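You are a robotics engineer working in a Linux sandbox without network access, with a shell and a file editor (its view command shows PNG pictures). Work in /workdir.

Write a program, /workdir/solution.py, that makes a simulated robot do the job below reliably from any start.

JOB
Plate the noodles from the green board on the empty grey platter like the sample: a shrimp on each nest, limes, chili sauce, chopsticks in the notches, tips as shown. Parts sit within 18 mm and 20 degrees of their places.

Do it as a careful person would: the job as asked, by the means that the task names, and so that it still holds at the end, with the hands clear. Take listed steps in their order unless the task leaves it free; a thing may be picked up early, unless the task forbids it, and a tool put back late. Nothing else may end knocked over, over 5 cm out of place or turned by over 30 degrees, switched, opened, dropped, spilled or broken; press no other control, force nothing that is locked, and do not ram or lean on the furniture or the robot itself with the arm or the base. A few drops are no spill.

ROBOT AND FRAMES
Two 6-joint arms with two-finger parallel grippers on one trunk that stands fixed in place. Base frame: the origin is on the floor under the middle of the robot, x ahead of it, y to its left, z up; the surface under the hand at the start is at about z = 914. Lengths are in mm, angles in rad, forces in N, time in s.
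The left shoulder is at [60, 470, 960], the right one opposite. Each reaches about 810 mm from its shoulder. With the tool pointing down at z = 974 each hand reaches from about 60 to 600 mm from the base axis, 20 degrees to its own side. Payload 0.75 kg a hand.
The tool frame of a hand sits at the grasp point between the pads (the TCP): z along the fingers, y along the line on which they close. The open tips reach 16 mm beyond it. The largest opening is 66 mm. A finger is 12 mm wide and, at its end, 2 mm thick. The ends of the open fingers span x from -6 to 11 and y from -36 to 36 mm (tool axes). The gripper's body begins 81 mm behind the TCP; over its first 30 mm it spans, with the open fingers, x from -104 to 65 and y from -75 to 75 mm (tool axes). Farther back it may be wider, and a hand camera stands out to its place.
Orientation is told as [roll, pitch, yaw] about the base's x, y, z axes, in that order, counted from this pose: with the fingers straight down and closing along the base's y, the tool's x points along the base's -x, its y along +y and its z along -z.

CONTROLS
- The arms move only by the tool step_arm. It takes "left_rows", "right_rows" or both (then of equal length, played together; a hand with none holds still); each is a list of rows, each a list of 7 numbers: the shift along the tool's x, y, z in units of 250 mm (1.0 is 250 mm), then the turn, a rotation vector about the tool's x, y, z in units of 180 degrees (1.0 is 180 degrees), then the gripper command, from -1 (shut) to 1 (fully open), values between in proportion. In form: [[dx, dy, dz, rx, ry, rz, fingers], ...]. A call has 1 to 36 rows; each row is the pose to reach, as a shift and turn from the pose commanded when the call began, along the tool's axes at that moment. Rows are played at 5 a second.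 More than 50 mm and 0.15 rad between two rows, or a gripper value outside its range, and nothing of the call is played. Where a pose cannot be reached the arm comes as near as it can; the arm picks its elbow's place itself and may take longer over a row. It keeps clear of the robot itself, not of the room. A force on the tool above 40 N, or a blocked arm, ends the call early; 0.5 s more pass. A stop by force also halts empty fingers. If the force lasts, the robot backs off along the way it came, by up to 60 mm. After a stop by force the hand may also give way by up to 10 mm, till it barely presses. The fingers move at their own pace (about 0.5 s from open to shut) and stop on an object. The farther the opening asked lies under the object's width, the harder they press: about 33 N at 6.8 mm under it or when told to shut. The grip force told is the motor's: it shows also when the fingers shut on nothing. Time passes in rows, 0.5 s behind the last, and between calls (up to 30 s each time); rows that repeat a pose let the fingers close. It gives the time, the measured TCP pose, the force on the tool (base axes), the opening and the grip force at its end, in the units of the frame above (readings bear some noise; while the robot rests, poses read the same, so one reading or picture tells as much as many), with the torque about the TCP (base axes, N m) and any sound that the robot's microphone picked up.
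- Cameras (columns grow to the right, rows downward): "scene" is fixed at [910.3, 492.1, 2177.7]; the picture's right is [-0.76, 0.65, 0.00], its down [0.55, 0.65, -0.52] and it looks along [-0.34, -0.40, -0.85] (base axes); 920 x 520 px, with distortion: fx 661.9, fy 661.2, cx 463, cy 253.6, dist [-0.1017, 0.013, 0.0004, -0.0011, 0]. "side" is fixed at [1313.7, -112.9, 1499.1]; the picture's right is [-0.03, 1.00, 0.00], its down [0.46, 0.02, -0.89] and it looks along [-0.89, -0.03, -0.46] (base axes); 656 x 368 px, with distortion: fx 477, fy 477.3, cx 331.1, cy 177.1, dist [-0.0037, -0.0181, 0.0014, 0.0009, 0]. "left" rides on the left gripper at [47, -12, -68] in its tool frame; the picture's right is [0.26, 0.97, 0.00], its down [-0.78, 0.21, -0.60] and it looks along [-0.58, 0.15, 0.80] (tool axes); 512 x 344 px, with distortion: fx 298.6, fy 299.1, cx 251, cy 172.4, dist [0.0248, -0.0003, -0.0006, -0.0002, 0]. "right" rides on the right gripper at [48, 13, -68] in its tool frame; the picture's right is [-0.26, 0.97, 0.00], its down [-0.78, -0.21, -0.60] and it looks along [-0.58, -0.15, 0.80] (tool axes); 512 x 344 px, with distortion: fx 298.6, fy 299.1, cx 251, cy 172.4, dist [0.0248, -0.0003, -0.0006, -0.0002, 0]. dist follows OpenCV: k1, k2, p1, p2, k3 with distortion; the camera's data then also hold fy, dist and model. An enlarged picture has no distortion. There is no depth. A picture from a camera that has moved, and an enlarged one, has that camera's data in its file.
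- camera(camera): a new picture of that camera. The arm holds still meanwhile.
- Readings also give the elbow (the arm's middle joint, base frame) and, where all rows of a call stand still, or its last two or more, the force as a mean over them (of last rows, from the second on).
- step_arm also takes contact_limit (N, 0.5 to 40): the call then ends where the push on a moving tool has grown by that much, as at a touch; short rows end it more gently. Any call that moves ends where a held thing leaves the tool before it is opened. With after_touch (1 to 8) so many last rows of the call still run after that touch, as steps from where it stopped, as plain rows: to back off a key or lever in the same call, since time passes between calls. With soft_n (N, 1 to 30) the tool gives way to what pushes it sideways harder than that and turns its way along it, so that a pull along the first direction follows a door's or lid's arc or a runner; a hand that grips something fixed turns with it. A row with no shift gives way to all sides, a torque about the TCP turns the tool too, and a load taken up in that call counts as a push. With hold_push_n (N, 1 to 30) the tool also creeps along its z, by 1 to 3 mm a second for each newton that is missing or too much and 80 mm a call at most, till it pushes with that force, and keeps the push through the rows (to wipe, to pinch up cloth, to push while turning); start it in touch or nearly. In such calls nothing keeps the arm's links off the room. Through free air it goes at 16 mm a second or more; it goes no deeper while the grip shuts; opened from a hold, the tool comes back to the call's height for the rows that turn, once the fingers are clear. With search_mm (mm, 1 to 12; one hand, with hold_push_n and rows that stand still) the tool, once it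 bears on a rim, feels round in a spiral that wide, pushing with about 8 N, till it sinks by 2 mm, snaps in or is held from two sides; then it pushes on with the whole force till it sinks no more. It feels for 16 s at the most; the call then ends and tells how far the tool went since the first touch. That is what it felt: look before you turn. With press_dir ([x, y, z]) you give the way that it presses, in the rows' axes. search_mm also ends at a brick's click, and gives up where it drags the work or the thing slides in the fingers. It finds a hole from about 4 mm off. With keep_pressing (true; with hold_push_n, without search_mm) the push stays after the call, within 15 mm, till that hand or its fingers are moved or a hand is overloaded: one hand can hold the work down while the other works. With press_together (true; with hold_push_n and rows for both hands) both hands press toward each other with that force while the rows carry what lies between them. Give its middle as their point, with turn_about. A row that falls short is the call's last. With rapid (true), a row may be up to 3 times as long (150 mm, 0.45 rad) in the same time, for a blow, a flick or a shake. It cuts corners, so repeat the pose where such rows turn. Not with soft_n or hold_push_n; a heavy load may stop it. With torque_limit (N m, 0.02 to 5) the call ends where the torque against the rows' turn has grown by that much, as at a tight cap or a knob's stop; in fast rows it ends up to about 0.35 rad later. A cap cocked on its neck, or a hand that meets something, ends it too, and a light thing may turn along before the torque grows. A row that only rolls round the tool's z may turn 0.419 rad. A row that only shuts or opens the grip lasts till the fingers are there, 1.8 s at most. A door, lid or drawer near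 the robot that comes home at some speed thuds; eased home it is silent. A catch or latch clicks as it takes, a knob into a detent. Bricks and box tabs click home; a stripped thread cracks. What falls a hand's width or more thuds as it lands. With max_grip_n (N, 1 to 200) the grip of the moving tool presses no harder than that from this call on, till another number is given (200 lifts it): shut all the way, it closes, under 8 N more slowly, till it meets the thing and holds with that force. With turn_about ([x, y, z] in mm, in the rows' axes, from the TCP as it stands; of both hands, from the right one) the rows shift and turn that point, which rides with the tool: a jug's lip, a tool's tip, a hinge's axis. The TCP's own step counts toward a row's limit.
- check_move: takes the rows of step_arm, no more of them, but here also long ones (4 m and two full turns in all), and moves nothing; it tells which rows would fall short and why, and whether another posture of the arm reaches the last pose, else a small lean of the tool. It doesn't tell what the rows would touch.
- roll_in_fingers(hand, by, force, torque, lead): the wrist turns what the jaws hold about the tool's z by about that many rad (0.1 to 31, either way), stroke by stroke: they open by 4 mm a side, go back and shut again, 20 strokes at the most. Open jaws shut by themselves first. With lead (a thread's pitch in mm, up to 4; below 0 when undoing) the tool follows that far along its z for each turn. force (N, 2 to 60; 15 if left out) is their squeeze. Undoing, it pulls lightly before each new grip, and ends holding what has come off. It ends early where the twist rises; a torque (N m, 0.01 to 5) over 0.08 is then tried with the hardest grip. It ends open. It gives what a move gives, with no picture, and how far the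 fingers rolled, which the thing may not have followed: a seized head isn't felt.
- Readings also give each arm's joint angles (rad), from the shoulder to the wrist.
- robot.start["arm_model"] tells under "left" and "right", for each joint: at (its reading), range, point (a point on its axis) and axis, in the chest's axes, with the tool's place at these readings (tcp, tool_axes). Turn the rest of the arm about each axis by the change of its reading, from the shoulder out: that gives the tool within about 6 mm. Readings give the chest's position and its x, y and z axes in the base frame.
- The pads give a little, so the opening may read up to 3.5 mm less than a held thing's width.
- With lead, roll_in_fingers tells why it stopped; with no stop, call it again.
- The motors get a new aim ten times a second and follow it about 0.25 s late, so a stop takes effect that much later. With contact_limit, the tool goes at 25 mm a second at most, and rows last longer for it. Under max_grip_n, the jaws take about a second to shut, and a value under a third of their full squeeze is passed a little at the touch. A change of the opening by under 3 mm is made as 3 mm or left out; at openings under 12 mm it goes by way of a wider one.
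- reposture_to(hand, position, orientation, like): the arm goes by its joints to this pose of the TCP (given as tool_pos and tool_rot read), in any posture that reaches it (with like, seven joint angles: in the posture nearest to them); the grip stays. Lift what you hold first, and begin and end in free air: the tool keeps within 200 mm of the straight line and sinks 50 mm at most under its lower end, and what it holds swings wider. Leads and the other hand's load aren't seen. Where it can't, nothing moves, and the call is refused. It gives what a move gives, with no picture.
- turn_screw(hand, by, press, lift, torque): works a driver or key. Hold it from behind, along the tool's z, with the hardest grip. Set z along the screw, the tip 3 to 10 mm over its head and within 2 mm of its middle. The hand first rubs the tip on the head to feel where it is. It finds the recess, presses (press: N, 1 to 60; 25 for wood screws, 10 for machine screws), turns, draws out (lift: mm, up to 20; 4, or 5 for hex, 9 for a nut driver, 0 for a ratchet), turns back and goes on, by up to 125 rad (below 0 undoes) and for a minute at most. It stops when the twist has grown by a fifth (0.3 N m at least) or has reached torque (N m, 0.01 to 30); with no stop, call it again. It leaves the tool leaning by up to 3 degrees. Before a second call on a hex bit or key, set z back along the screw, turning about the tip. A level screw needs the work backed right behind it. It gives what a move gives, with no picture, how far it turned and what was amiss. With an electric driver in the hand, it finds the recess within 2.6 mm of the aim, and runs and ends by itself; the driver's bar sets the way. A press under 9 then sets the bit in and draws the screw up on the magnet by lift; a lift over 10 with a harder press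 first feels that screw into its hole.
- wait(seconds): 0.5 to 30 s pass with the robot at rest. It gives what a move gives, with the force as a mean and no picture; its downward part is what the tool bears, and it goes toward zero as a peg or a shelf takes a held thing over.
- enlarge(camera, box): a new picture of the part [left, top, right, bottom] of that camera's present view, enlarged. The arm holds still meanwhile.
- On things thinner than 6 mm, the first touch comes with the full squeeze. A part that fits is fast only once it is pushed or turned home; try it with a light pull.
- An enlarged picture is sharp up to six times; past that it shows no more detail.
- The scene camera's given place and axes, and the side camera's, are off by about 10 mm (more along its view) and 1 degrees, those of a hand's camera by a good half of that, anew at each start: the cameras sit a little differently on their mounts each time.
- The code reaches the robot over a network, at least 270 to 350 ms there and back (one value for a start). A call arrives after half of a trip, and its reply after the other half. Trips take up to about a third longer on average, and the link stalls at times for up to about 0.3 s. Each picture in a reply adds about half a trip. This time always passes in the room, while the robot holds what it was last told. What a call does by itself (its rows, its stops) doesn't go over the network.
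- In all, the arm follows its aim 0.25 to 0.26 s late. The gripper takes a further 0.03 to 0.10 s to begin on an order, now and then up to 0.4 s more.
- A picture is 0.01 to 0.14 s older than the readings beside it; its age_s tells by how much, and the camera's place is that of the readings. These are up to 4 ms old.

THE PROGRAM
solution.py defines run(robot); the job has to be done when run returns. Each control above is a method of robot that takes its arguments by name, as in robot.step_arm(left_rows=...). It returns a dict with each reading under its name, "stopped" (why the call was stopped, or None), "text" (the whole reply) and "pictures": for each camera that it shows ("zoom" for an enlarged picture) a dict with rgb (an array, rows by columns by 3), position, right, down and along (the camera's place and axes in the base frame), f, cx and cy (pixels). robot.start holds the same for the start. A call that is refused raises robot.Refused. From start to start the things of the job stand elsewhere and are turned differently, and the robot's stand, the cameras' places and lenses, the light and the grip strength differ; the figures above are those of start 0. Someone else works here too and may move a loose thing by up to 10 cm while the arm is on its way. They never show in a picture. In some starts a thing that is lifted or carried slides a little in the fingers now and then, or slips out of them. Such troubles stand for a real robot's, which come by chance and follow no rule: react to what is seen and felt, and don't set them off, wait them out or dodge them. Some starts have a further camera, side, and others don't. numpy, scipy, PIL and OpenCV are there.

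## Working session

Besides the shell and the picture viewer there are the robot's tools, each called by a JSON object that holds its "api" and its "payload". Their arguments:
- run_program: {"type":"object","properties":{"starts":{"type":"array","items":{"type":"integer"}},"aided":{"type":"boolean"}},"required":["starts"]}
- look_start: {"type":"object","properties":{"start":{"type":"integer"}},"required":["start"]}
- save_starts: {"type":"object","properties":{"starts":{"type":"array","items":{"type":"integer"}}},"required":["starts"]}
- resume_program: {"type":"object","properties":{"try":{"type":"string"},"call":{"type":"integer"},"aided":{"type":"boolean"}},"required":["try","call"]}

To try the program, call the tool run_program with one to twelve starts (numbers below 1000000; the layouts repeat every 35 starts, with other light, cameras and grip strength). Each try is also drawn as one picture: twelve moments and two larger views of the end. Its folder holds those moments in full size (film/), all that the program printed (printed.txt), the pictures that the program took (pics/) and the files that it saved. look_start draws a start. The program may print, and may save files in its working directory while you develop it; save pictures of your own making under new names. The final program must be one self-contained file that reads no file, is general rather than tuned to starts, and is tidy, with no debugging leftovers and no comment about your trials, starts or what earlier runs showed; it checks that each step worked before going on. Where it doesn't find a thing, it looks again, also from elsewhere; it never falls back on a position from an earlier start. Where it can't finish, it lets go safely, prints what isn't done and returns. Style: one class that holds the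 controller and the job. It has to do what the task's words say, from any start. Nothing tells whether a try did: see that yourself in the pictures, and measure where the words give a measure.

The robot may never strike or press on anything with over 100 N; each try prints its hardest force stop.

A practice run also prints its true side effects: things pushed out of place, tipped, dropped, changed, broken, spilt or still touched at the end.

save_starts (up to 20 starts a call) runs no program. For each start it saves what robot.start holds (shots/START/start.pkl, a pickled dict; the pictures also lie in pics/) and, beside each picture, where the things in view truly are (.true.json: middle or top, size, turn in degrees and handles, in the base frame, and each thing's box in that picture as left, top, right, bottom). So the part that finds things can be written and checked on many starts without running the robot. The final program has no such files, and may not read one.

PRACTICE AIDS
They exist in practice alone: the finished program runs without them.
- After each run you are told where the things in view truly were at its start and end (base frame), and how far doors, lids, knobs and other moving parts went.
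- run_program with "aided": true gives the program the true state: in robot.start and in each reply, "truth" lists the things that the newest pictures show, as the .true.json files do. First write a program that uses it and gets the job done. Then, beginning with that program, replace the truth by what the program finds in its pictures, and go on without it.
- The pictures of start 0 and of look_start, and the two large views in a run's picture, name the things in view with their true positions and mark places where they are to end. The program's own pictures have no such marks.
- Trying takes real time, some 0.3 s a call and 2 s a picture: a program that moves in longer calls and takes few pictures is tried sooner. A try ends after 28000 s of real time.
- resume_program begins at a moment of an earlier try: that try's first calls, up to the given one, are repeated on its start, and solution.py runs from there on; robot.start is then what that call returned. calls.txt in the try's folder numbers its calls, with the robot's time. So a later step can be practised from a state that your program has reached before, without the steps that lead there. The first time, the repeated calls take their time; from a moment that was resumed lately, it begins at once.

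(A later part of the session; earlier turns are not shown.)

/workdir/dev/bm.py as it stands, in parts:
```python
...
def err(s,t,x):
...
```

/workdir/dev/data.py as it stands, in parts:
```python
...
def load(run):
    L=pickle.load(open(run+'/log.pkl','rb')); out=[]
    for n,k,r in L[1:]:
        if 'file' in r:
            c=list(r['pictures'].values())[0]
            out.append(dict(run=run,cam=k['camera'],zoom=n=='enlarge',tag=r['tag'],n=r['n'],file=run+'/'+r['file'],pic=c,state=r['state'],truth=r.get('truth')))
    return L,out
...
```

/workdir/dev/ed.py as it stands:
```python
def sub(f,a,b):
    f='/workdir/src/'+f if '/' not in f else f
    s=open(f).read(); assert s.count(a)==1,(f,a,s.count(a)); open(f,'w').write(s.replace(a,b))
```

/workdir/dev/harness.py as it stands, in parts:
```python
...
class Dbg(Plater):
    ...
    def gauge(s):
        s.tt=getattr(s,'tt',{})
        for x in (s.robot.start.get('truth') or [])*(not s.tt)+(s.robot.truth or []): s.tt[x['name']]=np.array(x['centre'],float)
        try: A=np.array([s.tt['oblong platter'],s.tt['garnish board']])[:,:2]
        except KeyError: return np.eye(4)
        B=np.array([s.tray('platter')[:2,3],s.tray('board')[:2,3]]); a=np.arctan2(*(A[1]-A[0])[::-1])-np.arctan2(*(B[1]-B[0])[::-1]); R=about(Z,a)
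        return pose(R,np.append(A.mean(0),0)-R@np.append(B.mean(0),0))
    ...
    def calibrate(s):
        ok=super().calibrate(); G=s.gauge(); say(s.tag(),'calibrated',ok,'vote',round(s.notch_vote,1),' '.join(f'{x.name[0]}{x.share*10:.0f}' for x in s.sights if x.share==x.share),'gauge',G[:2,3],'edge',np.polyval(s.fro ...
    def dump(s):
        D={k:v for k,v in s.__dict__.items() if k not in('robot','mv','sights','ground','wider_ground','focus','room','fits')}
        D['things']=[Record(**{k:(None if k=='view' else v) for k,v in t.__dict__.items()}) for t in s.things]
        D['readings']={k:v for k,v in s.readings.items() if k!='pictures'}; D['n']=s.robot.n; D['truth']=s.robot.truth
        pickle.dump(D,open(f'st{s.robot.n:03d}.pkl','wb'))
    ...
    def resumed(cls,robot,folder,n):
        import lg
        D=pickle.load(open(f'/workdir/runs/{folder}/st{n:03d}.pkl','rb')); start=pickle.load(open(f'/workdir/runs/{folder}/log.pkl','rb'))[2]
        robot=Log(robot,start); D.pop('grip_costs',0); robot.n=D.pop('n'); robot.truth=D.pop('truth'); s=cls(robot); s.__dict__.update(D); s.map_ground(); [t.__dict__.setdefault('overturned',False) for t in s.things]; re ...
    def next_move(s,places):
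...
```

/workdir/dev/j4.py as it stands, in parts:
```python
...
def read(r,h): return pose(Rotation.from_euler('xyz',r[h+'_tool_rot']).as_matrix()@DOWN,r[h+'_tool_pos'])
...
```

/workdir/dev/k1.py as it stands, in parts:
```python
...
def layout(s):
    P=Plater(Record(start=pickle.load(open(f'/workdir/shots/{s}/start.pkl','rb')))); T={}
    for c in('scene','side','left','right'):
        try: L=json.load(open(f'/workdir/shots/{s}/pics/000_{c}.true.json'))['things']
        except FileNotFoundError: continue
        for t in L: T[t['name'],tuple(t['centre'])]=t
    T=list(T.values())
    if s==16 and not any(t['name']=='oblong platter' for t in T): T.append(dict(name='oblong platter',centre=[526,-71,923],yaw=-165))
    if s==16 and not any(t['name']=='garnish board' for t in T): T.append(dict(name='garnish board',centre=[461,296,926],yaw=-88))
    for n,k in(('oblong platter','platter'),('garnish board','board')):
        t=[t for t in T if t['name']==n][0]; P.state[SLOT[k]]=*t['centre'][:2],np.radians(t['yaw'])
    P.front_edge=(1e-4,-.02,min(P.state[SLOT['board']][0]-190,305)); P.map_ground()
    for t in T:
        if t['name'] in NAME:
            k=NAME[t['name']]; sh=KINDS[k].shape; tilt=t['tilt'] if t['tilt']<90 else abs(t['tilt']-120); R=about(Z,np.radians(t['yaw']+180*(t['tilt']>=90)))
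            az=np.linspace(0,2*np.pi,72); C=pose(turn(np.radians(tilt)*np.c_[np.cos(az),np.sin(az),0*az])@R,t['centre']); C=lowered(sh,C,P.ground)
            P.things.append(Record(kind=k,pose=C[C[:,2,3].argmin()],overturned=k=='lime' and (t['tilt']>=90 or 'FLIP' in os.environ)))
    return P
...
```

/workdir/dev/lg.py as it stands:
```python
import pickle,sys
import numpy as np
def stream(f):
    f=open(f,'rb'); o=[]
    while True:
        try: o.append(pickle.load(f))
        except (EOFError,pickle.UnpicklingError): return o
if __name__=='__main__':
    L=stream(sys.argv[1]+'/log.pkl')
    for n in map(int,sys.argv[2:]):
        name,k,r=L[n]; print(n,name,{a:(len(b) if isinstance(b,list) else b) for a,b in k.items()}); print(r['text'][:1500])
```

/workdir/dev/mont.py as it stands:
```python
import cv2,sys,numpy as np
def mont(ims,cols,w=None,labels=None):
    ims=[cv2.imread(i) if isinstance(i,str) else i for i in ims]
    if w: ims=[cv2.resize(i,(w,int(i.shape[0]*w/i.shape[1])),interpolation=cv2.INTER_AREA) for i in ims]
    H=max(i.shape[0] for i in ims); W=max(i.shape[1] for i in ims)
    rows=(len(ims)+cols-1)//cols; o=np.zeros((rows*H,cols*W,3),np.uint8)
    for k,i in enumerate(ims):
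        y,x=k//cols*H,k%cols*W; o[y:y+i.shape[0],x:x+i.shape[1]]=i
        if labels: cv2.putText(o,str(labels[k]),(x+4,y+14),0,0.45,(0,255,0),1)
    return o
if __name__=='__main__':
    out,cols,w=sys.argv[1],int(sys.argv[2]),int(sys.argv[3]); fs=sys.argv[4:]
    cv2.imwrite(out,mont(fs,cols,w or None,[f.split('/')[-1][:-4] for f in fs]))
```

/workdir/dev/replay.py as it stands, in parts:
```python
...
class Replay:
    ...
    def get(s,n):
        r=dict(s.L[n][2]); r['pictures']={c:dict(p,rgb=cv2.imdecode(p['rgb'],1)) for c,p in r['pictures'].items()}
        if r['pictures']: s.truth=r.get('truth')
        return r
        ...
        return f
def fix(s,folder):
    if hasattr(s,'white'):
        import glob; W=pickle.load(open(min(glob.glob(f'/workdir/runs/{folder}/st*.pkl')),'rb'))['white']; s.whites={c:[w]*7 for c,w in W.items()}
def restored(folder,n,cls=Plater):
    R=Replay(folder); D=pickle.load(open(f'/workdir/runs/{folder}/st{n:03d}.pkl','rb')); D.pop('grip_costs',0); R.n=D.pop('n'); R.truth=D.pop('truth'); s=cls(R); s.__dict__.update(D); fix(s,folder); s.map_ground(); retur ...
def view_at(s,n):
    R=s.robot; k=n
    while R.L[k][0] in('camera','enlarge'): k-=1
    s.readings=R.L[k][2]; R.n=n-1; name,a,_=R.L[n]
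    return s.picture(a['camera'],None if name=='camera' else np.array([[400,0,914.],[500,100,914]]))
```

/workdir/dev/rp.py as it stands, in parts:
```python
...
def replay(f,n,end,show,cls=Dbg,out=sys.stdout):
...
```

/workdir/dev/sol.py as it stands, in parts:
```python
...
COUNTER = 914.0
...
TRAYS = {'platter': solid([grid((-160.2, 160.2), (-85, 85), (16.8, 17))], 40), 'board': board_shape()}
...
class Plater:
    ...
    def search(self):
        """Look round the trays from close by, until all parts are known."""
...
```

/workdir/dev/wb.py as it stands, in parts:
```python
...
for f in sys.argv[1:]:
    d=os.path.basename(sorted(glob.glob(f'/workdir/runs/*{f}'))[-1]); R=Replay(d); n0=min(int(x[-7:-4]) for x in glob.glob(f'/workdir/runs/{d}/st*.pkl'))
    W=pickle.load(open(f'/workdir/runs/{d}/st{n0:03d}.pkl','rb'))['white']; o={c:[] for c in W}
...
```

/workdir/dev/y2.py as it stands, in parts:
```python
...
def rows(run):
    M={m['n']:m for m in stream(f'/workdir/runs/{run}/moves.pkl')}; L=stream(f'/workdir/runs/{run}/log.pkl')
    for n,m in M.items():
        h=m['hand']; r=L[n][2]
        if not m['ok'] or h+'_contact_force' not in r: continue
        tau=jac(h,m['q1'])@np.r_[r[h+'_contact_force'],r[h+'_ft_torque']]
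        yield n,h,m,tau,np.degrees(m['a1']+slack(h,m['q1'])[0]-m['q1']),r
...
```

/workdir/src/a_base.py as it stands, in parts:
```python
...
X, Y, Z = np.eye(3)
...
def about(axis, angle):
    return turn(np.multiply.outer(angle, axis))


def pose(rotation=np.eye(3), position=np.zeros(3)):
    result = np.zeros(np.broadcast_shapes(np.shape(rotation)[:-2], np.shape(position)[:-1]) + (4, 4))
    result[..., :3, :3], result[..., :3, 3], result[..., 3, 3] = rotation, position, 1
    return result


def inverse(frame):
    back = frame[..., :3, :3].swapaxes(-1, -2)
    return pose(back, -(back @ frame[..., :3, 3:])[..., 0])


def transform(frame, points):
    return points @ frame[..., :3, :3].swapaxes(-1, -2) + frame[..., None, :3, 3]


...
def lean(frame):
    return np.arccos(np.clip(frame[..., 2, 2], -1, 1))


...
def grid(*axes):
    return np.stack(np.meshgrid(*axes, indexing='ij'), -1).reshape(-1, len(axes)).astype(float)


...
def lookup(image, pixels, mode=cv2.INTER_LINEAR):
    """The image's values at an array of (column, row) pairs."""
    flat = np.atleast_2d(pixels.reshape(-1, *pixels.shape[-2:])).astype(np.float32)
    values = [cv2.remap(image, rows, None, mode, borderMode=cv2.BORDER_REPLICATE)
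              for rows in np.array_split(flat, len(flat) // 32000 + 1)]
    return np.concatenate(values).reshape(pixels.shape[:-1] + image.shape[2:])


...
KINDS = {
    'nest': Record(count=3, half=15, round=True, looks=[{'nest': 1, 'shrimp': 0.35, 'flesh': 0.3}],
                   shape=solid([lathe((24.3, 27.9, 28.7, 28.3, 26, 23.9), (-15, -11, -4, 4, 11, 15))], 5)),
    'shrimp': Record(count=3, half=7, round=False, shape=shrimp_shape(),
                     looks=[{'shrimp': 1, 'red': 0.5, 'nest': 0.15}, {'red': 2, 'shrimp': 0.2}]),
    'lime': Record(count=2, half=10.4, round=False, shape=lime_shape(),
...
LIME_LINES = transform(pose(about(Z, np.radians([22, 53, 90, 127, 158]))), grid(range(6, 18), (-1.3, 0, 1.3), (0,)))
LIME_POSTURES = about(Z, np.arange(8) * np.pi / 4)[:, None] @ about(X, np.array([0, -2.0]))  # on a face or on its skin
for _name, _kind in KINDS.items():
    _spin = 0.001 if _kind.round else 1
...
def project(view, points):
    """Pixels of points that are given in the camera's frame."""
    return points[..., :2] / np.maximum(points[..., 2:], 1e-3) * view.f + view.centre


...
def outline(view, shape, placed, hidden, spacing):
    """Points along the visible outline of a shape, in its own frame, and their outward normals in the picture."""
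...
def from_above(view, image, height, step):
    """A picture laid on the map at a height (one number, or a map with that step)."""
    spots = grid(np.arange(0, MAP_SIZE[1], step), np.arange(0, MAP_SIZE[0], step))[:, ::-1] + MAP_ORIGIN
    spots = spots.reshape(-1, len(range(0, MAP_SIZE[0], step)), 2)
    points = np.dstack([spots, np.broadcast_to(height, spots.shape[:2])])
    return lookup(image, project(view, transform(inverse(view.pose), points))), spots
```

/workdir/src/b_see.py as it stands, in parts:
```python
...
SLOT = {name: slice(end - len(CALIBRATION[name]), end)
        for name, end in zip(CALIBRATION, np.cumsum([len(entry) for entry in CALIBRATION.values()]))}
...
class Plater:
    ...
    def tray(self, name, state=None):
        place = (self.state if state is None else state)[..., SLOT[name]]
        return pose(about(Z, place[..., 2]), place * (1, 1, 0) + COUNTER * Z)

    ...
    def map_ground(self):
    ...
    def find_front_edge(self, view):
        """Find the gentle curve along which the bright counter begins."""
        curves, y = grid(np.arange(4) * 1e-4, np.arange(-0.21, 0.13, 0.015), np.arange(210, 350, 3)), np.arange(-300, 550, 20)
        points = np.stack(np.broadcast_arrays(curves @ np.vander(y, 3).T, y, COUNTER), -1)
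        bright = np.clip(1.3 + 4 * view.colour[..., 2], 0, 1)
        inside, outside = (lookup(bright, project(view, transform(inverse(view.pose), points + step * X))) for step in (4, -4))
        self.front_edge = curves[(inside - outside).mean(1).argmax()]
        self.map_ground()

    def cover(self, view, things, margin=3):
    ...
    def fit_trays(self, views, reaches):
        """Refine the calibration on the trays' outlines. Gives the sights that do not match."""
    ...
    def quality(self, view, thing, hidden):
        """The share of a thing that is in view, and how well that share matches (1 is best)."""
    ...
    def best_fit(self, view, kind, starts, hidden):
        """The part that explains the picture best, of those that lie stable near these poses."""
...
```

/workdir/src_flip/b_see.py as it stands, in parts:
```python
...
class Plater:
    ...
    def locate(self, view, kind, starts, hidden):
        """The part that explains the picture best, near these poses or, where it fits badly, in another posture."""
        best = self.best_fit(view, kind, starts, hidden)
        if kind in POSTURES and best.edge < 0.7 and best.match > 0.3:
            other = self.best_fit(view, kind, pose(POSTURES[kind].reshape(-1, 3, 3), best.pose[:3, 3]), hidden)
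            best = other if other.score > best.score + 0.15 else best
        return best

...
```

View /tmp/m.png

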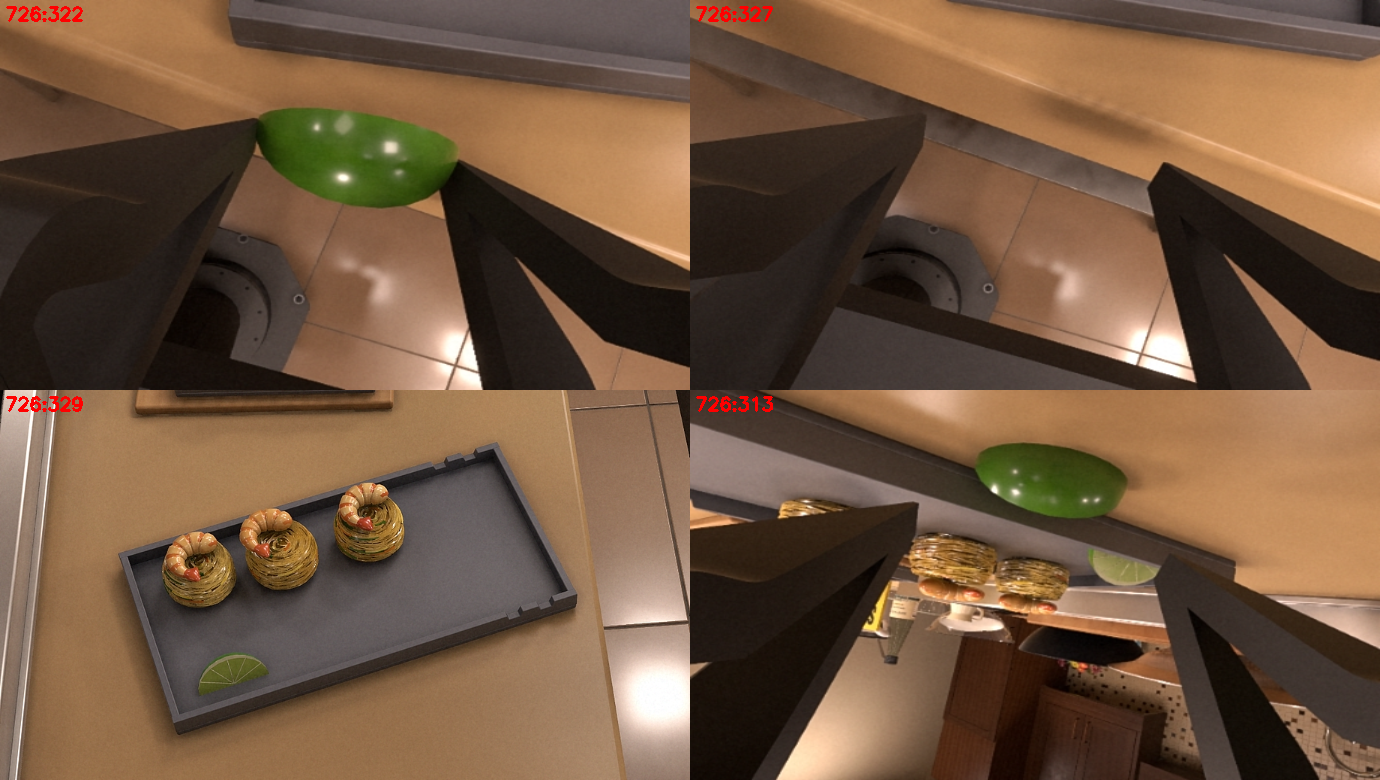

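```bash
cd /workdir/dev; export OMP_NUM_THREADS=1; cat > fe.py <<'EOF'
import glob,re
o={}
for d in sorted(glob.glob('/workdir/runs/0[23]*')):
    try: T=open(d+'/dbg.txt').read()
    except: continue
    m=re.search(r'calibrated.*edge \[(.*?)\]',T)
    if m and int(d.split('/')[-1][:3])>=24: o.setdefault(int(d.split('start')[1])%35,[]).append(d[-3:]+':'+'/'.join(f'{float(v):.0f}' for v in m[1].split()))
for k in sorted(o): print(k,*o[k])
EOF
python fe.py; cat > fe2.py <<'EOF'
from replay import *
from mont import mont
import glob,os
ims=[]
for f in sys.argv[1:]:
    d=sorted(glob.glob(f'/workdir/runs/*{f}'))[-1]; n=int(min(glob.glob(d+'/st*.pkl'))[-7:-4]); s=restored(os.path.basename(d),n)
    k=next(k for k in range(1,20) if s.robot.L[k][0]=='camera'); v=view_at(s,k); r=s.robot.get(k)['pictures']['scene']
    lens,ideal=([[r['f'],0,r['cx']],[0,fy,r['cy']],[0,0,1]] for fy in (r.get('fy',r['f']),r['f']))
    im=cv2.undistort(r['rgb'][...,::-1].copy(),np.array(lens),np.array(r['dist']),None,np.array(ideal))
    top,sp=from_above(v,im,COUNTER,1); top=top.copy()
    y=np.arange(-480,700,10); 
    for x_,y_ in zip(np.polyval(s.front_edge,y),y): cv2.circle(top,(int(x_-200),int(y_+480)),2,(0,0,255),-1)
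    top=np.ascontiguousarray(top[:,:330].transpose(1,0,2)[::-1,::-1]); cv2.putText(top,f,(5,20),0,.7,(0,255,255),2); ims.append(top)
cv2.imwrite('/tmp/m.png',np.vstack(ims))
EOF
python fe2.py 726 691 714
```

```text
0 420:246/246/246
1 421:258/258/258
2 247:276/276/276 422:258/258/258
3 423:261/261/261 458:258/258/258 493:258/258/258
4 424:249/249/249
5 425:262/256/250
6 286:303/303/303 321:312/292/304 356:306/306/306 391:306/306/306 671:291/291/291 706:294/294/294
7 427:254/260/266
8 253:261/261/261 288:254/260/266 463:254/260/266
9 429:306/306/306
10 290:258/258/258
11 361:225/225/225
12 467:255/255/255
13 468:309/309/309
14 259:261/261/261 329:258/258/258 364:258/258/258 679:261/261/261 714:261/261/261
15 470:255/255/255
16 261:308/302/296 296:303/303/303 331:314/308/302 366:296/290/284 401:314/308/302 681:310/304/298 716:285/285/285
17 472:261/261/261
18 263:255/255/255 298:255/255/255 333:255/255/255
19 264:314/308/302 299:309/309/309 474:310/304/298
20 475:258/258/258
21 476:258/258/258
22 477:252/252/252
23 268:258/258/258 653:258/258/258
24 269:262/256/250 654:258/258/258
25 655:258/258/258
26 306:306/306/306 341:303/303/303 376:270/270/270 411:303/303/303 691:303/303/303 726:210/210/210
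27 657:309/309/309
28 658:250/256/262
29 274:258/258/258 659:252/252/252
30 660:252/252/252
31 311:261/261/261 346:261/261/261
32 277:258/258/258 662:258/258/258
33 348:256/262/268
34 349:255/255/255 454:258/258/258 489:258/258/258 559:258/258/258
```

View /tmp/m.png

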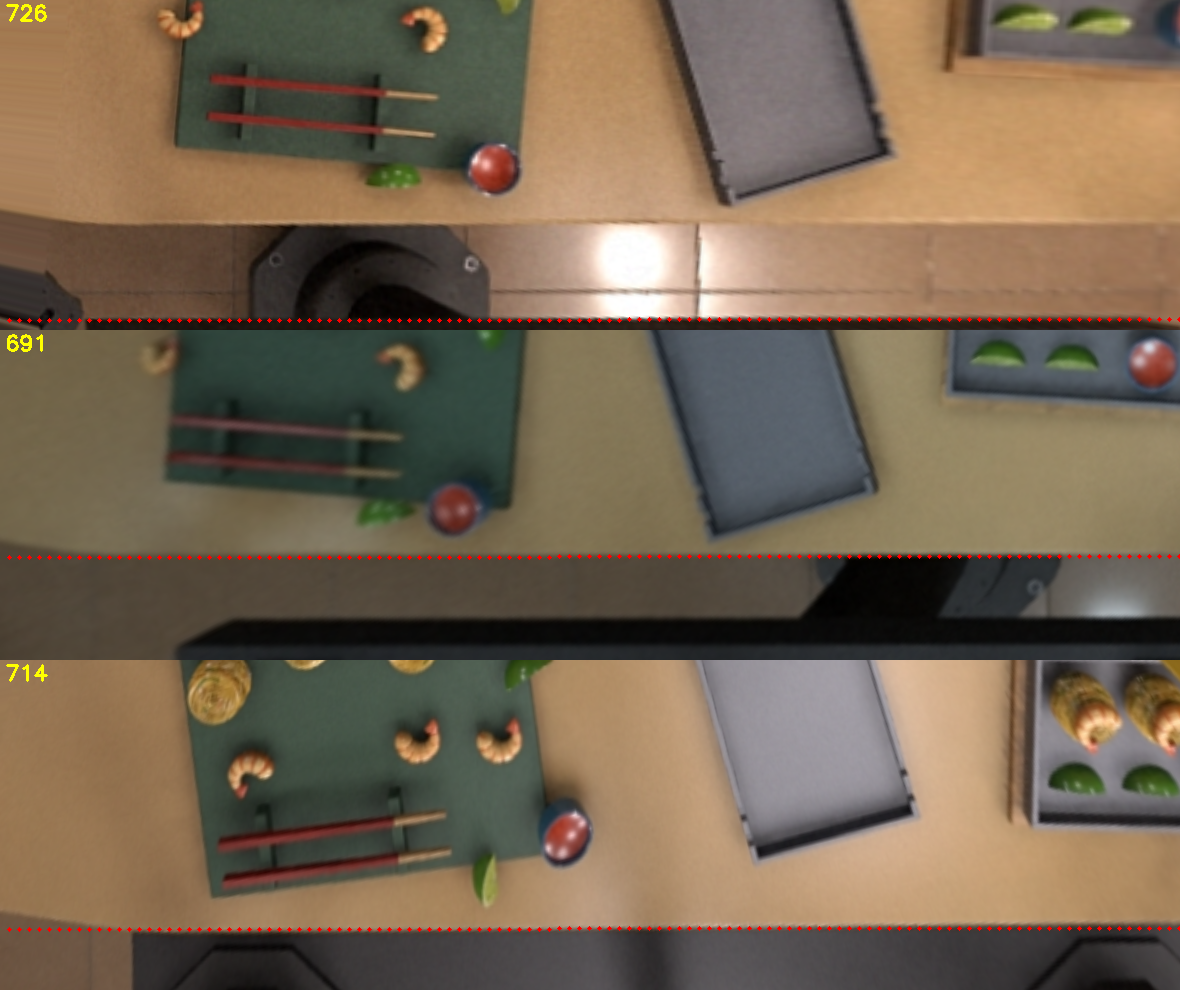

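```bash
cd /workdir/dev; export OMP_NUM_THREADS=1; cat > fe3.py <<'EOF'
from replay import *
import glob,os
from multiprocessing import Pool
def job(d):
    try:
        n=int(min(glob.glob(d+'/st*.pkl'))[-7:-4]); f=open(d+'/log.pkl','rb'); L=[pickle.load(f) for _ in range(12)]
    except Exception as e: return None
    lg.stream=lambda p:L; s=restored(os.path.basename(d),n)
    k=next(k for k in range(1,12) if L[k][0]=='camera'); v=view_at(s,k)
    c,sp=from_above(v,v.colour,COUNTER,2); h=from_above(v,v.hidden.view(np.uint8),COUNTER,2)[0]
    return int(d.split('start')[1]),c[:,:90],h[:,:90],s.ground[::2,:180:2],s.state
if __name__=='__main__':
    ds=[d for d in sorted(glob.glob('/workdir/runs/0[23]*')) if int(d.split('/')[-1][:3]) in (24,25,26,27,28,29,31,34,35)]
    pickle.dump([r for r in Pool(2).map(job,ds) if r],open('/tmp/fe.pkl','wb'))
EOF
python fe3.py; cat > fe4.py <<'EOF'
import pickle,numpy as np,cv2
D=pickle.load(open('/tmp/fe.pkl','rb')); print(len(D)); rows=[]
for st,c,h,g,_ in sorted(D,key=lambda r:(r[0]%35 in (6,9,13,16,19,26,27),r[0]%35)):
    y=np.arange(0,1180,2)-480; k=(y>-350)&(y<500)
    step=np.linalg.norm(c[k,4:]-c[k,:-4],axis=-1); p=np.percentile(step,30,axis=0); rows.append(p)
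    x=204+2*np.arange(len(p)); t=306 if st%35 in (6,9,13,16,19,26,27) else 258
    print(f"{st}:{p[abs(x-t)<9].max():.3f}/{p[x>t+16].max():.3f}",end='  ')
im=np.clip(np.array(rows)/.2,0,1)**.6; cv2.imwrite('/tmp/m.png',cv2.resize((im*255).astype(np.uint8),None,fx=7,fy=7,interpolation=0))
EOF
python fe4.py
```

```text
71
420:0.151/0.012  421:0.632/0.071  247:0.049/0.359  422:0.739/0.110  423:0.360/0.042  458:0.775/0.035  493:0.971/0.034  424:0.648/0.012  425:0.563/0.012  427:0.323/0.006  253:0.962/0.014  288:0.132/0.020  463:0.976/0.025  290:0.879/0.008  361:0.136/0.011  467:0.989/0.021  259:0.961/0.019  329:0.829/0.016  364:0.377/0.022  679:0.717/0.016  714:0.332/0.013  470:0.727/0.016  472:0.883/0.021  263:0.929/0.010  298:0.269/0.007  333:0.858/0.014  475:0.924/0.010  476:0.994/0.006  477:0.296/0.009  268:0.852/0.010  653:0.290/0.010  269:0.155/0.020  654:0.304/0.016  655:0.343/0.015  658:0.458/0.111  274:0.875/0.045  659:0.707/0.043  660:0.308/0.013  311:0.912/0.013  346:0.919/0.013  277:0.796/0.012  662:0.901/0.013  348:0.390/0.047  349:0.263/0.017  454:0.719/0.015  489:0.907/0.020  559:0.787/0.018  286:0.884/0.015  321:0.140/0.027  356:0.647/0.016  391:0.917/0.028  671:0.131/0.016  706:0.099/0.016  429:0.233/0.012  468:0.174/0.016  261:0.162/0.010  296:0.199/0.010  331:0.766/0.012  366:0.132/0.011  401:0.586/0.019  681:0.864/0.009  716:0.114/0.008  299:0.660/0.008  474:0.446/0.012  306:0.778/0.018  341:0.733/0.015  376:0.129/0.014  411:0.643/0.017  691:0.170/0.010  726:0.121/0.022  657:0.827/0.014  
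```

View /tmp/m.png

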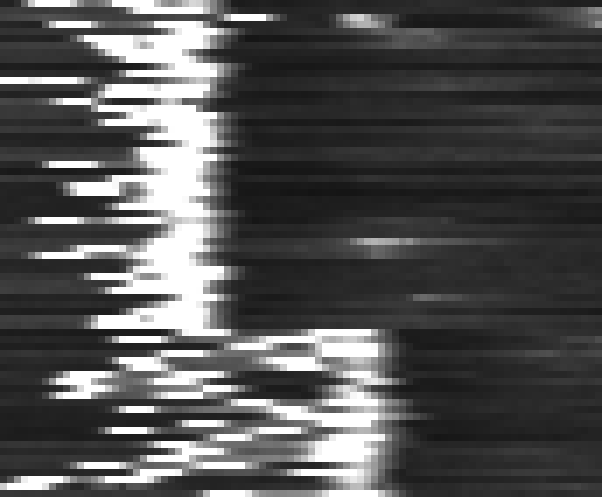

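```bash
cd /workdir/dev; export OMP_NUM_THREADS=1; cat > fe4.py <<'EOF'
import pickle,numpy as np,cv2
D=pickle.load(open('/tmp/fe.pkl','rb'))
for q,thr in ((20,.045),(30,.055),(40,.06)):
  E=[]; lo=[]; hi=[]
  for st,c,h,g,_ in D:
    y=np.arange(0,1180,2)-480; k=(y>-400)&(y<500)
    step=np.linalg.norm(c[k,4:]-c[k,:-4],axis=-1); m=cv2.dilate(g,np.ones((21,21),np.uint8))[k,2:-2]>914
    p=np.percentile(np.where(m,0,step),q,axis=0) if 0 else np.nanpercentile(np.where(m,np.nan,step),q,axis=0)
    x=204+2*np.arange(len(p)); t=306 if st%35 in (6,9,13,16,19,26,27) else 258
    ok=(p>thr)&(x<345); e=x[ok].max() if ok.any() else 0; E.append(e-t); lo.append(p[abs(x-t)<9].max()); hi.append(p[(x>t+18)&(x<345)].max())
  print(q,np.sort(E)[[0,1,2,3,35,-4,-3,-2,-1]],np.sort(lo)[:4].round(3),np.sort(hi)[-4:].round(3),[D[i][0] for i in np.argsort(hi)[-3:]])
EOF
python fe4.py; grep -n "front_edge\|COUNTER_DEPTH\|self.room" ../src/*.py | cut -c1-150
```

```text
20 [-4  0  2  2  6 10 12 52 54] [0.033 0.095 0.106 0.11 ] [0.013 0.014 0.108 0.212] [423, 422, 247]
30 [-4  0  2  2  6 10 10 50 54] [0.044 0.098 0.115 0.119] [0.018 0.024 0.11  0.23 ] [423, 422, 247]
40 [-4  0  2  2  6 10 50 54 86] [0.057 0.106 0.121 0.126] [0.055 0.117 0.236 0.536] [422, 247, 348]
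../src/a_base.py:467:COUNTER_DEPTH = 425.0  # from the front edge to the stove
../src/b_see.py:33:        self.front_edge, self.notch_vote = (0, 0, 230), 0.0
../src/b_see.py:88:        inland = x - np.polyval(self.front_edge, y)
../src/b_see.py:90:        self.room = np.minimum.reduce([inland, COUNTER_DEPTH - inland, 15 - beside]).astype(np.float32)
../src/b_see.py:93:        self.wider_ground[14][inland > COUNTER_DEPTH + 20] = COUNTER + STOVE_TOP
../src/b_see.py:185:    def find_front_edge(self, view):
../src/b_see.py:191:        self.front_edge = curves[(inside - outside).mean(1).argmax()]
../src/b_see.py:384:        above[self.room[::2, ::2] < 8] = 0
../src/c_plan.py:59:        room = height_at(self.room, feet).min(-1)
../src/c_plan.py:130:            room = height_at(self.room, end[None])[0]
../src/e_job.py:39:        self.find_front_edge(whole)
```

```bash
cd /workdir/dev; export OMP_NUM_THREADS=1; cat > fe4.py <<'EOF'
import pickle,numpy as np,cv2
D=pickle.load(open('/tmp/fe.pkl','rb'))
for q,thr,y0,y1 in ((5,.03,-350,550),(10,.04,-350,550),(15,.04,-350,550),(10,.04,-250,560),(15,.04,-250,560),(20,.045,-250,560)):
  E=[]; lo=[]; hi=[]
  for st,c,h,g,_ in D:
    y=np.arange(0,1180,2)-480; k=(y>y0)&(y<y1)
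    step=np.linalg.norm(c[k,4:]-c[k,:-4],axis=-1)
    p=np.percentile(step,q,axis=0)
    x=204+2*np.arange(len(p)); t=306 if st%35 in (6,9,13,16,19,26,27) else 258
    ok=(p>thr)&(x<345); e=x[ok].max() if ok.any() else 0; E.append(e-t); lo.append(p[abs(x-t)<9].max()); hi.append(p[(x>t+18)&(x<345)].max())
  print(q,y0,np.sort(E)[[0,1,2,3,35,-4,-3,-2,-1]],np.sort(lo)[:4].round(3),np.sort(hi)[-4:].round(3),[D[i][0] for i in np.argsort(hi)[-3:]])
EOF
python fe4.py
```

```text
5 -350 [-4  0  0  2  6 10 12 54 54] [0.017 0.032 0.041 0.062] [0.011 0.012 0.097 0.135] [658, 422, 247]
10 -350 [-4  0  0  2  6 10 10 52 54] [0.025 0.088 0.09  0.092] [0.014 0.016 0.101 0.138] [658, 422, 247]
15 -350 [-4  0  0  2  6 10 10 52 54] [0.029 0.091 0.094 0.096] [0.017 0.019 0.105 0.141] [658, 422, 247]
10 -250 [-4  0  0  2  6 10 10 52 54] [0.026 0.084 0.086 0.087] [0.015 0.016 0.101 0.163] [423, 422, 247]
15 -250 [-4  0  0  2  6 10 10 52 54] [0.034 0.09  0.097 0.098] [0.019 0.02  0.105 0.221] [423, 422, 247]
20 -250 [-4  0  0  2  6 10 10 52 54] [0.04  0.094 0.1   0.11 ] [0.024 0.025 0.107 0.227] [493, 422, 247]
```

```bash
cd /workdir/dev; export OMP_NUM_THREADS=1; python fe2.py 422 247; python - <<'EOF'
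from ed import sub
sub('b_see.py','''        """Find the gentle curve along which the bright counter begins."""
        curves, y = grid(np.arange(4) * 1e-4, np.arange(-0.21, 0.13, 0.015), np.arange(210, 350, 3)), np.arange(-300, 550, 20)
        points = np.stack(np.broadcast_arrays(curves @ np.vander(y, 3).T, y, COUNTER), -1)
        bright = np.clip(1.3 + 4 * view.colour[..., 2], 0, 1)
        inside, outside = (lookup(bright, project(view, transform(inverse(view.pose), points + step * X))) for step in (4, -4))
        self.front_edge = curves[(inside - outside).mean(1).argmax()]
        self.map_ground()
''','''        """The plain counter ends at the first unbroken line toward the robot; with none in view, at the nearest tray."""
        colour, spots = (layer[65:515, :80] for layer in from_above(view, view.colour, COUNTER, 2))
        lines = np.percentile(np.linalg.norm(colour[:, 4:] - colour[:, :-4], axis=-1), 15, axis=0) > 0.045
        nearest_tray = min(transform(self.tray(name), shape.pieces[0])[:, 0].min() for name, shape in TRAYS.items())
        self.front_edge = max(spots[0, :-4, 0][lines], default=nearest_tray - 10)
        self.map_ground()
''')
sub('b_see.py',"self.front_edge, self.notch_vote = (0, 0, 230), 0.0","self.front_edge, self.notch_vote = 230.0, 0.0")
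sub('b_see.py',"inland = x - np.polyval(self.front_edge, y)","inland = x - self.front_edge")
sub('/workdir/dev/harness.py',"'edge',np.polyval(s.front_edge,[-300,100,500])","'edge',s.front_edge")
sub('/workdir/dev/k1.py',"P.front_edge=(1e-4,-.02,min(P.state[SLOT['board']][0]-190,305))","P.front_edge=308 if s%35 in (2,6,9,13,16,19,26,27) else 260")
sub('/workdir/dev/replay.py',"def fix(s,folder):\n","def fix(s,folder):\n    if np.ndim(s.front_edge): s.front_edge=308 if int(folder.split('start')[1])%35 in (2,6,9,13,16,19,26,27) else 260\n")
sub('/workdir/dev/harness.py',"s.__dict__.update(D); s.map_ground(); [t.","s.__dict__.update(D); s.front_edge=308 if int(folder.split('start')[1])%35 in (2,6,9,13,16,19,26,27) else 260; s.map_ground(); [t.")
EOF
```

```text
(no output)
```

View /tmp/m.png

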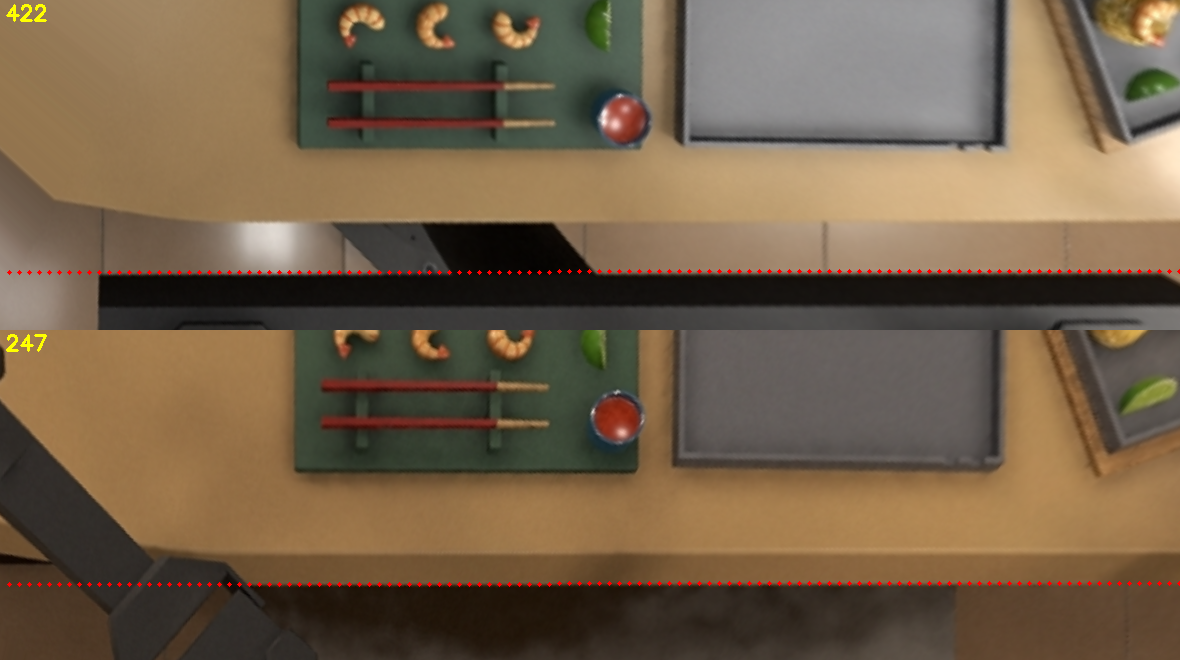

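```bash
cd /workdir/dev; export OMP_NUM_THREADS=1; python - <<'EOF'
from ed import sub
sub('a_base.py',"""LIME_POSTURES = about(Z, np.arange(8) * np.pi / 4)[:, None] @ about(X, np.array([0, -2.0]))  # on a face or on its skin
""","""SHRIMP_FLIP = pose(about(X, np.pi), 2 * Z)
POSTURES = {name: about(Z, np.arange(8) * np.pi / 4)[:, None] @ about(X, np.array([0, roll]))  # upright or rolled over
            for name, roll in (('lime', -2.0), ('shrimp', np.pi))}
""")
sub('b_see.py',"LIME_POSTURES","POSTURES[kind]")
EOF
./mk.sh; cat > fl5.py <<'EOF'
from bm import *
from mont import mont
def job(a):
    f,n,ks=a; out=[]
    for k in ks:
        s=restored(f,n); v=view_at(s,k); X=[x for x in s.robot.truth if NAME.get(x['name'])=='shrimp' and x['tilt']>100]
        if not X: continue
        s.things=[t for t in s.things if t.kind!='shrimp']; s.fit_trays([v],(4,3,2,1.5)); s.tt={x['name']:np.array(x['centre'],float) for x in s.robot.start['truth']}
        p=transform(inverse(s.gauge()),np.array([X[0]['centre']],float))[0]; st=pose(POSTURES['shrimp'][:,0],p)
        if s.quality(v,Record(kind='shrimp',pose=st[0]),v.hidden)[0]<.3: continue
        a=s.best_fit(v,'shrimp',st,v.hidden); b=s.best_fit(v,'shrimp',pose(POSTURES['shrimp'][:,1],a.pose[:3,3]),v.hidden)
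        print(f[-3:],k,v.name,np.round([a.visible,a.match,a.edge,b.match,b.edge,b.score-a.score],2).tolist(),np.degrees(lean(b.pose)).round(),err(s,b,X[0]),flush=True)
        im=list(s.robot.get(k)['pictures'].values())[0]['rgb'][...,::-1].copy(); sh=KINDS['shrimp'].shape; pl=inverse(v.pose)@b.pose
        c=project(v,pl[None,:3,3])[0]; r=40*v.f/pl[2,3]; M=np.array([[150/r,0,150-c[0]*150/r],[0,150/r,150-c[1]*150/r]]); im=cv2.warpAffine(im,M,(300,300))
        for q in project(v,transform(pl,outline(v,sh,pl,v.hidden,2)[0])): cv2.circle(im,tuple(int(x) for x in M@(*q,1)),1,(255,0,0),-1)
        cv2.putText(im,f'{f[-3:]}:{k}',(5,20),0,.6,(255,255,255),2); out.append(im)
    return out
if __name__=='__main__':
    J=[('035_start714',248,(243,244,247,248,251)),('035_start706',276,(272,273,275,276,278,291,292,295)),('035_start706',312,(311,312,314,324,325,327,337,338,341)),('035_start714',270,(267,269,)),('035_start706',358,(355,357))]
    cv2.imwrite('/tmp/m.png',mont(sum(Pool(2).map(job,J,1),[]),5))
EOF
python fl5.py 2>&1 | tail -30
```

```text
multiprocessing.pool.RemoteTraceback: 
"""
Traceback (most recent call last):
  File "/workdir/dev/fl5.py", line 6, in job
    s=restored(f,n); v=view_at(s,k); X=[x for x in s.robot.truth if NAME.get(x['name'])=='shrimp' and x['tilt']>100]
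                       ~~~~~~~^^^^^
  File "/workdir/dev/replay.py", line 26, in view_at
    return s.picture(a['camera'],None if name=='camera' else np.array([[400,0,914.],[500,100,914]]))
                     ~^^^^^^^^^^
KeyError: 'camera'
"""

The above exception was the direct cause of the following exception:

Traceback (most recent call last):
  File "/workdir/dev/fl5.py", line 20, in <module>
    cv2.imwrite('/tmp/m.png',mont(sum(Pool(2).map(job,J,1),[]),5))
                                      ~~~~~~~~~~~^^^^^^^^^
KeyError: 'camera'
```

```bash
cd /workdir/dev; export OMP_NUM_THREADS=1; python - <<'EOF'
s=open('fl5.py').read()
s=s.replace("        s=restored(f,n); v=view_at(s,k);","        s=restored(f,n)\n        if s.robot.L[k][0]=='step_arm': continue\n        v=view_at(s,k);")
open('fl5.py','w').write(s)
EOF
python fl5.py 2>&1 | tail -30
```

```text
multiprocessing.pool.RemoteTraceback: 
"""
Traceback (most recent call last):
  File "/workdir/dev/fl5.py", line 11, in job
    p=transform(inverse(s.gauge()),np.array([X[0]['centre']],float))[0]; st=pose(POSTURES['shrimp'][:,0],p)
                        ^^^^^^^
AttributeError: 'Plater' object has no attribute 'gauge'
"""

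The above exception was the direct cause of the following exception:

Traceback (most recent call last):
  File "/workdir/dev/fl5.py", line 22, in <module>
    cv2.imwrite('/tmp/m.png',mont(sum(Pool(2).map(job,J,1),[]),5))
                                      ~~~~~~~~~~~^^^^^^^^^
AttributeError: 'Plater' object has no attribute 'gauge'
```

View /tmp/m.png

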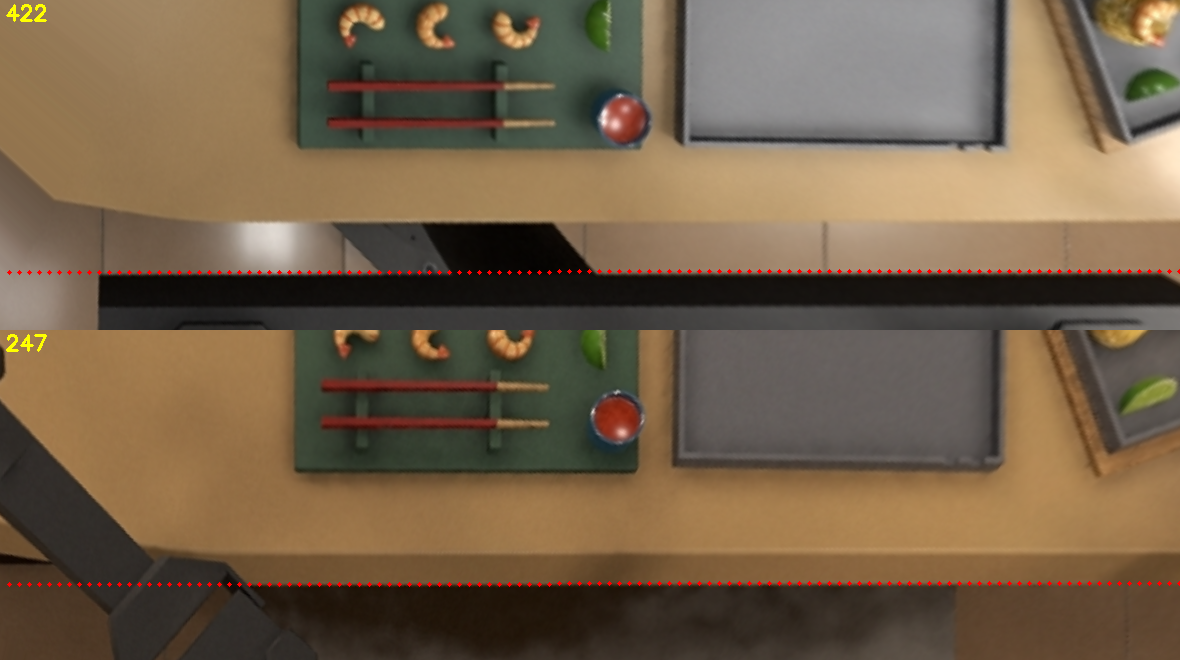

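```bash
cd /workdir/dev; export OMP_NUM_THREADS=1; sed -i 's/s=restored(f,n)$/s=restored(f,n,Dbg)/' fl5.py; python fl5.py 2>&1 | tail -24 | cut -c1-150
```

```text
714 243 scene [1.0, 0.82, 0.29, 0.99, 0.47, 0.27] 178.0 [ 6.3 -0.5  2.5  1.   5.7]
706 273 scene [1.0, 0.61, 0.5, 1.0, 0.66, 0.58] 171.0 [ 1.2 -0.9  2.9  2.  -0.6]
706 275 scene [1.0, 0.64, 0.53, 1.01, 0.72, 0.58] 175.0 [ 1.6 -1.   4.1  0.7  3. ]
714 247 scene [1.0, 0.83, 0.32, 0.97, 0.64, 0.48] 170.0 [ 3.6 -1.5  3.3 -1.1 -2.4]
706 276 scene [1.0, 0.6, 0.49, 0.96, 0.76, 0.66] 172.0 [1.  0.2 2.2 1.4 0. ]
714 248 scene [1.0, 0.81, 0.37, 0.94, 0.7, 0.49] 169.0 [ 3.8 -1.3  3.8 -0.4 -3.4]
706 278 left [1.0, 0.72, 0.27, 0.83, 0.45, 0.33] 168.0 [-2.8  2.   2.3  3.6 -4. ]
714 251 right [1.0, 0.7, 0.46, 0.94, 0.83, 0.7] 169.0 [ 0.5 -1.5 -0.7 -0.2 -2.8]
706 291 scene [1.0, 0.81, 0.62, 0.95, 0.69, 0.22] 139.0 [ 2.1 -0.7  1.4  1.5 -2.2]
706 311 scene [1.0, 0.63, 0.44, 0.87, 0.61, 0.33] 175.0 [ 1.9 -0.8  3.4 12.1  2.5]
706 292 scene [1.0, 0.7, 0.55, 0.91, 0.79, 0.46] 138.0 [ 2.  -0.8  1.4  5.4 -3.2]
706 312 scene [1.0, 0.64, 0.32, 0.82, 0.48, 0.37] 175.0 [ 1.3 -0.7  3.1 11.6  3. ]
706 295 left [0.88, 0.41, 0.48, 0.71, 0.61, 0.36] 148.0 [-1.  -0.9 -0.1 16.5  7.1]
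706 314 left [1.0, 0.4, 0.26, 0.55, 0.47, 0.39] 169.0 [ 0.2 -0.4  1.2  3.2 -2.9]
714 269 scene [1.0, 0.68, 0.5, 0.96, 0.71, 0.55] 171.0 [ 2.6 -1.   2.4  2.4 -0.6]
706 324 scene [1.0, 0.75, 0.34, 0.92, 0.64, 0.5] 171.0 [ 3.2 -2.   2.5  1.1 -1.4]
706 355 right [1.0, 0.35, 0.39, 0.75, 0.54, 0.48] 178.0 [-1.8  0.4  3.1 -0.2  5.5]
706 325 scene [1.0, 0.69, 0.38, 0.89, 0.51, 0.38] 174.0 [ 2.9 -1.6  3.4  7.6  1.9]
706 357 scene [1.0, 0.63, 0.56, 0.84, 0.59, 0.27] 171.0 [ 2.6 -1.4  3.1  9.3 -1.2]
706 327 left [1.0, 0.41, 0.28, 0.8, 0.48, 0.63] 169.0 [-1.1  1.   1.7  6.6 -3.2]
706 337 scene [1.0, 0.74, 0.39, 0.95, 0.63, 0.48] 173.0 [ 3.7 -2.4  3.1  3.5  1.1]
706 338 scene [1.0, 0.74, 0.32, 0.91, 0.52, 0.4] 170.0 [ 3.2 -2.   2.4  0.5 -2.5]
706 341 right [1.0, 0.42, 0.31, 0.9, 0.47, 0.69] 176.0 [-1.1 -0.2  1.9  1.8  4.5]
```

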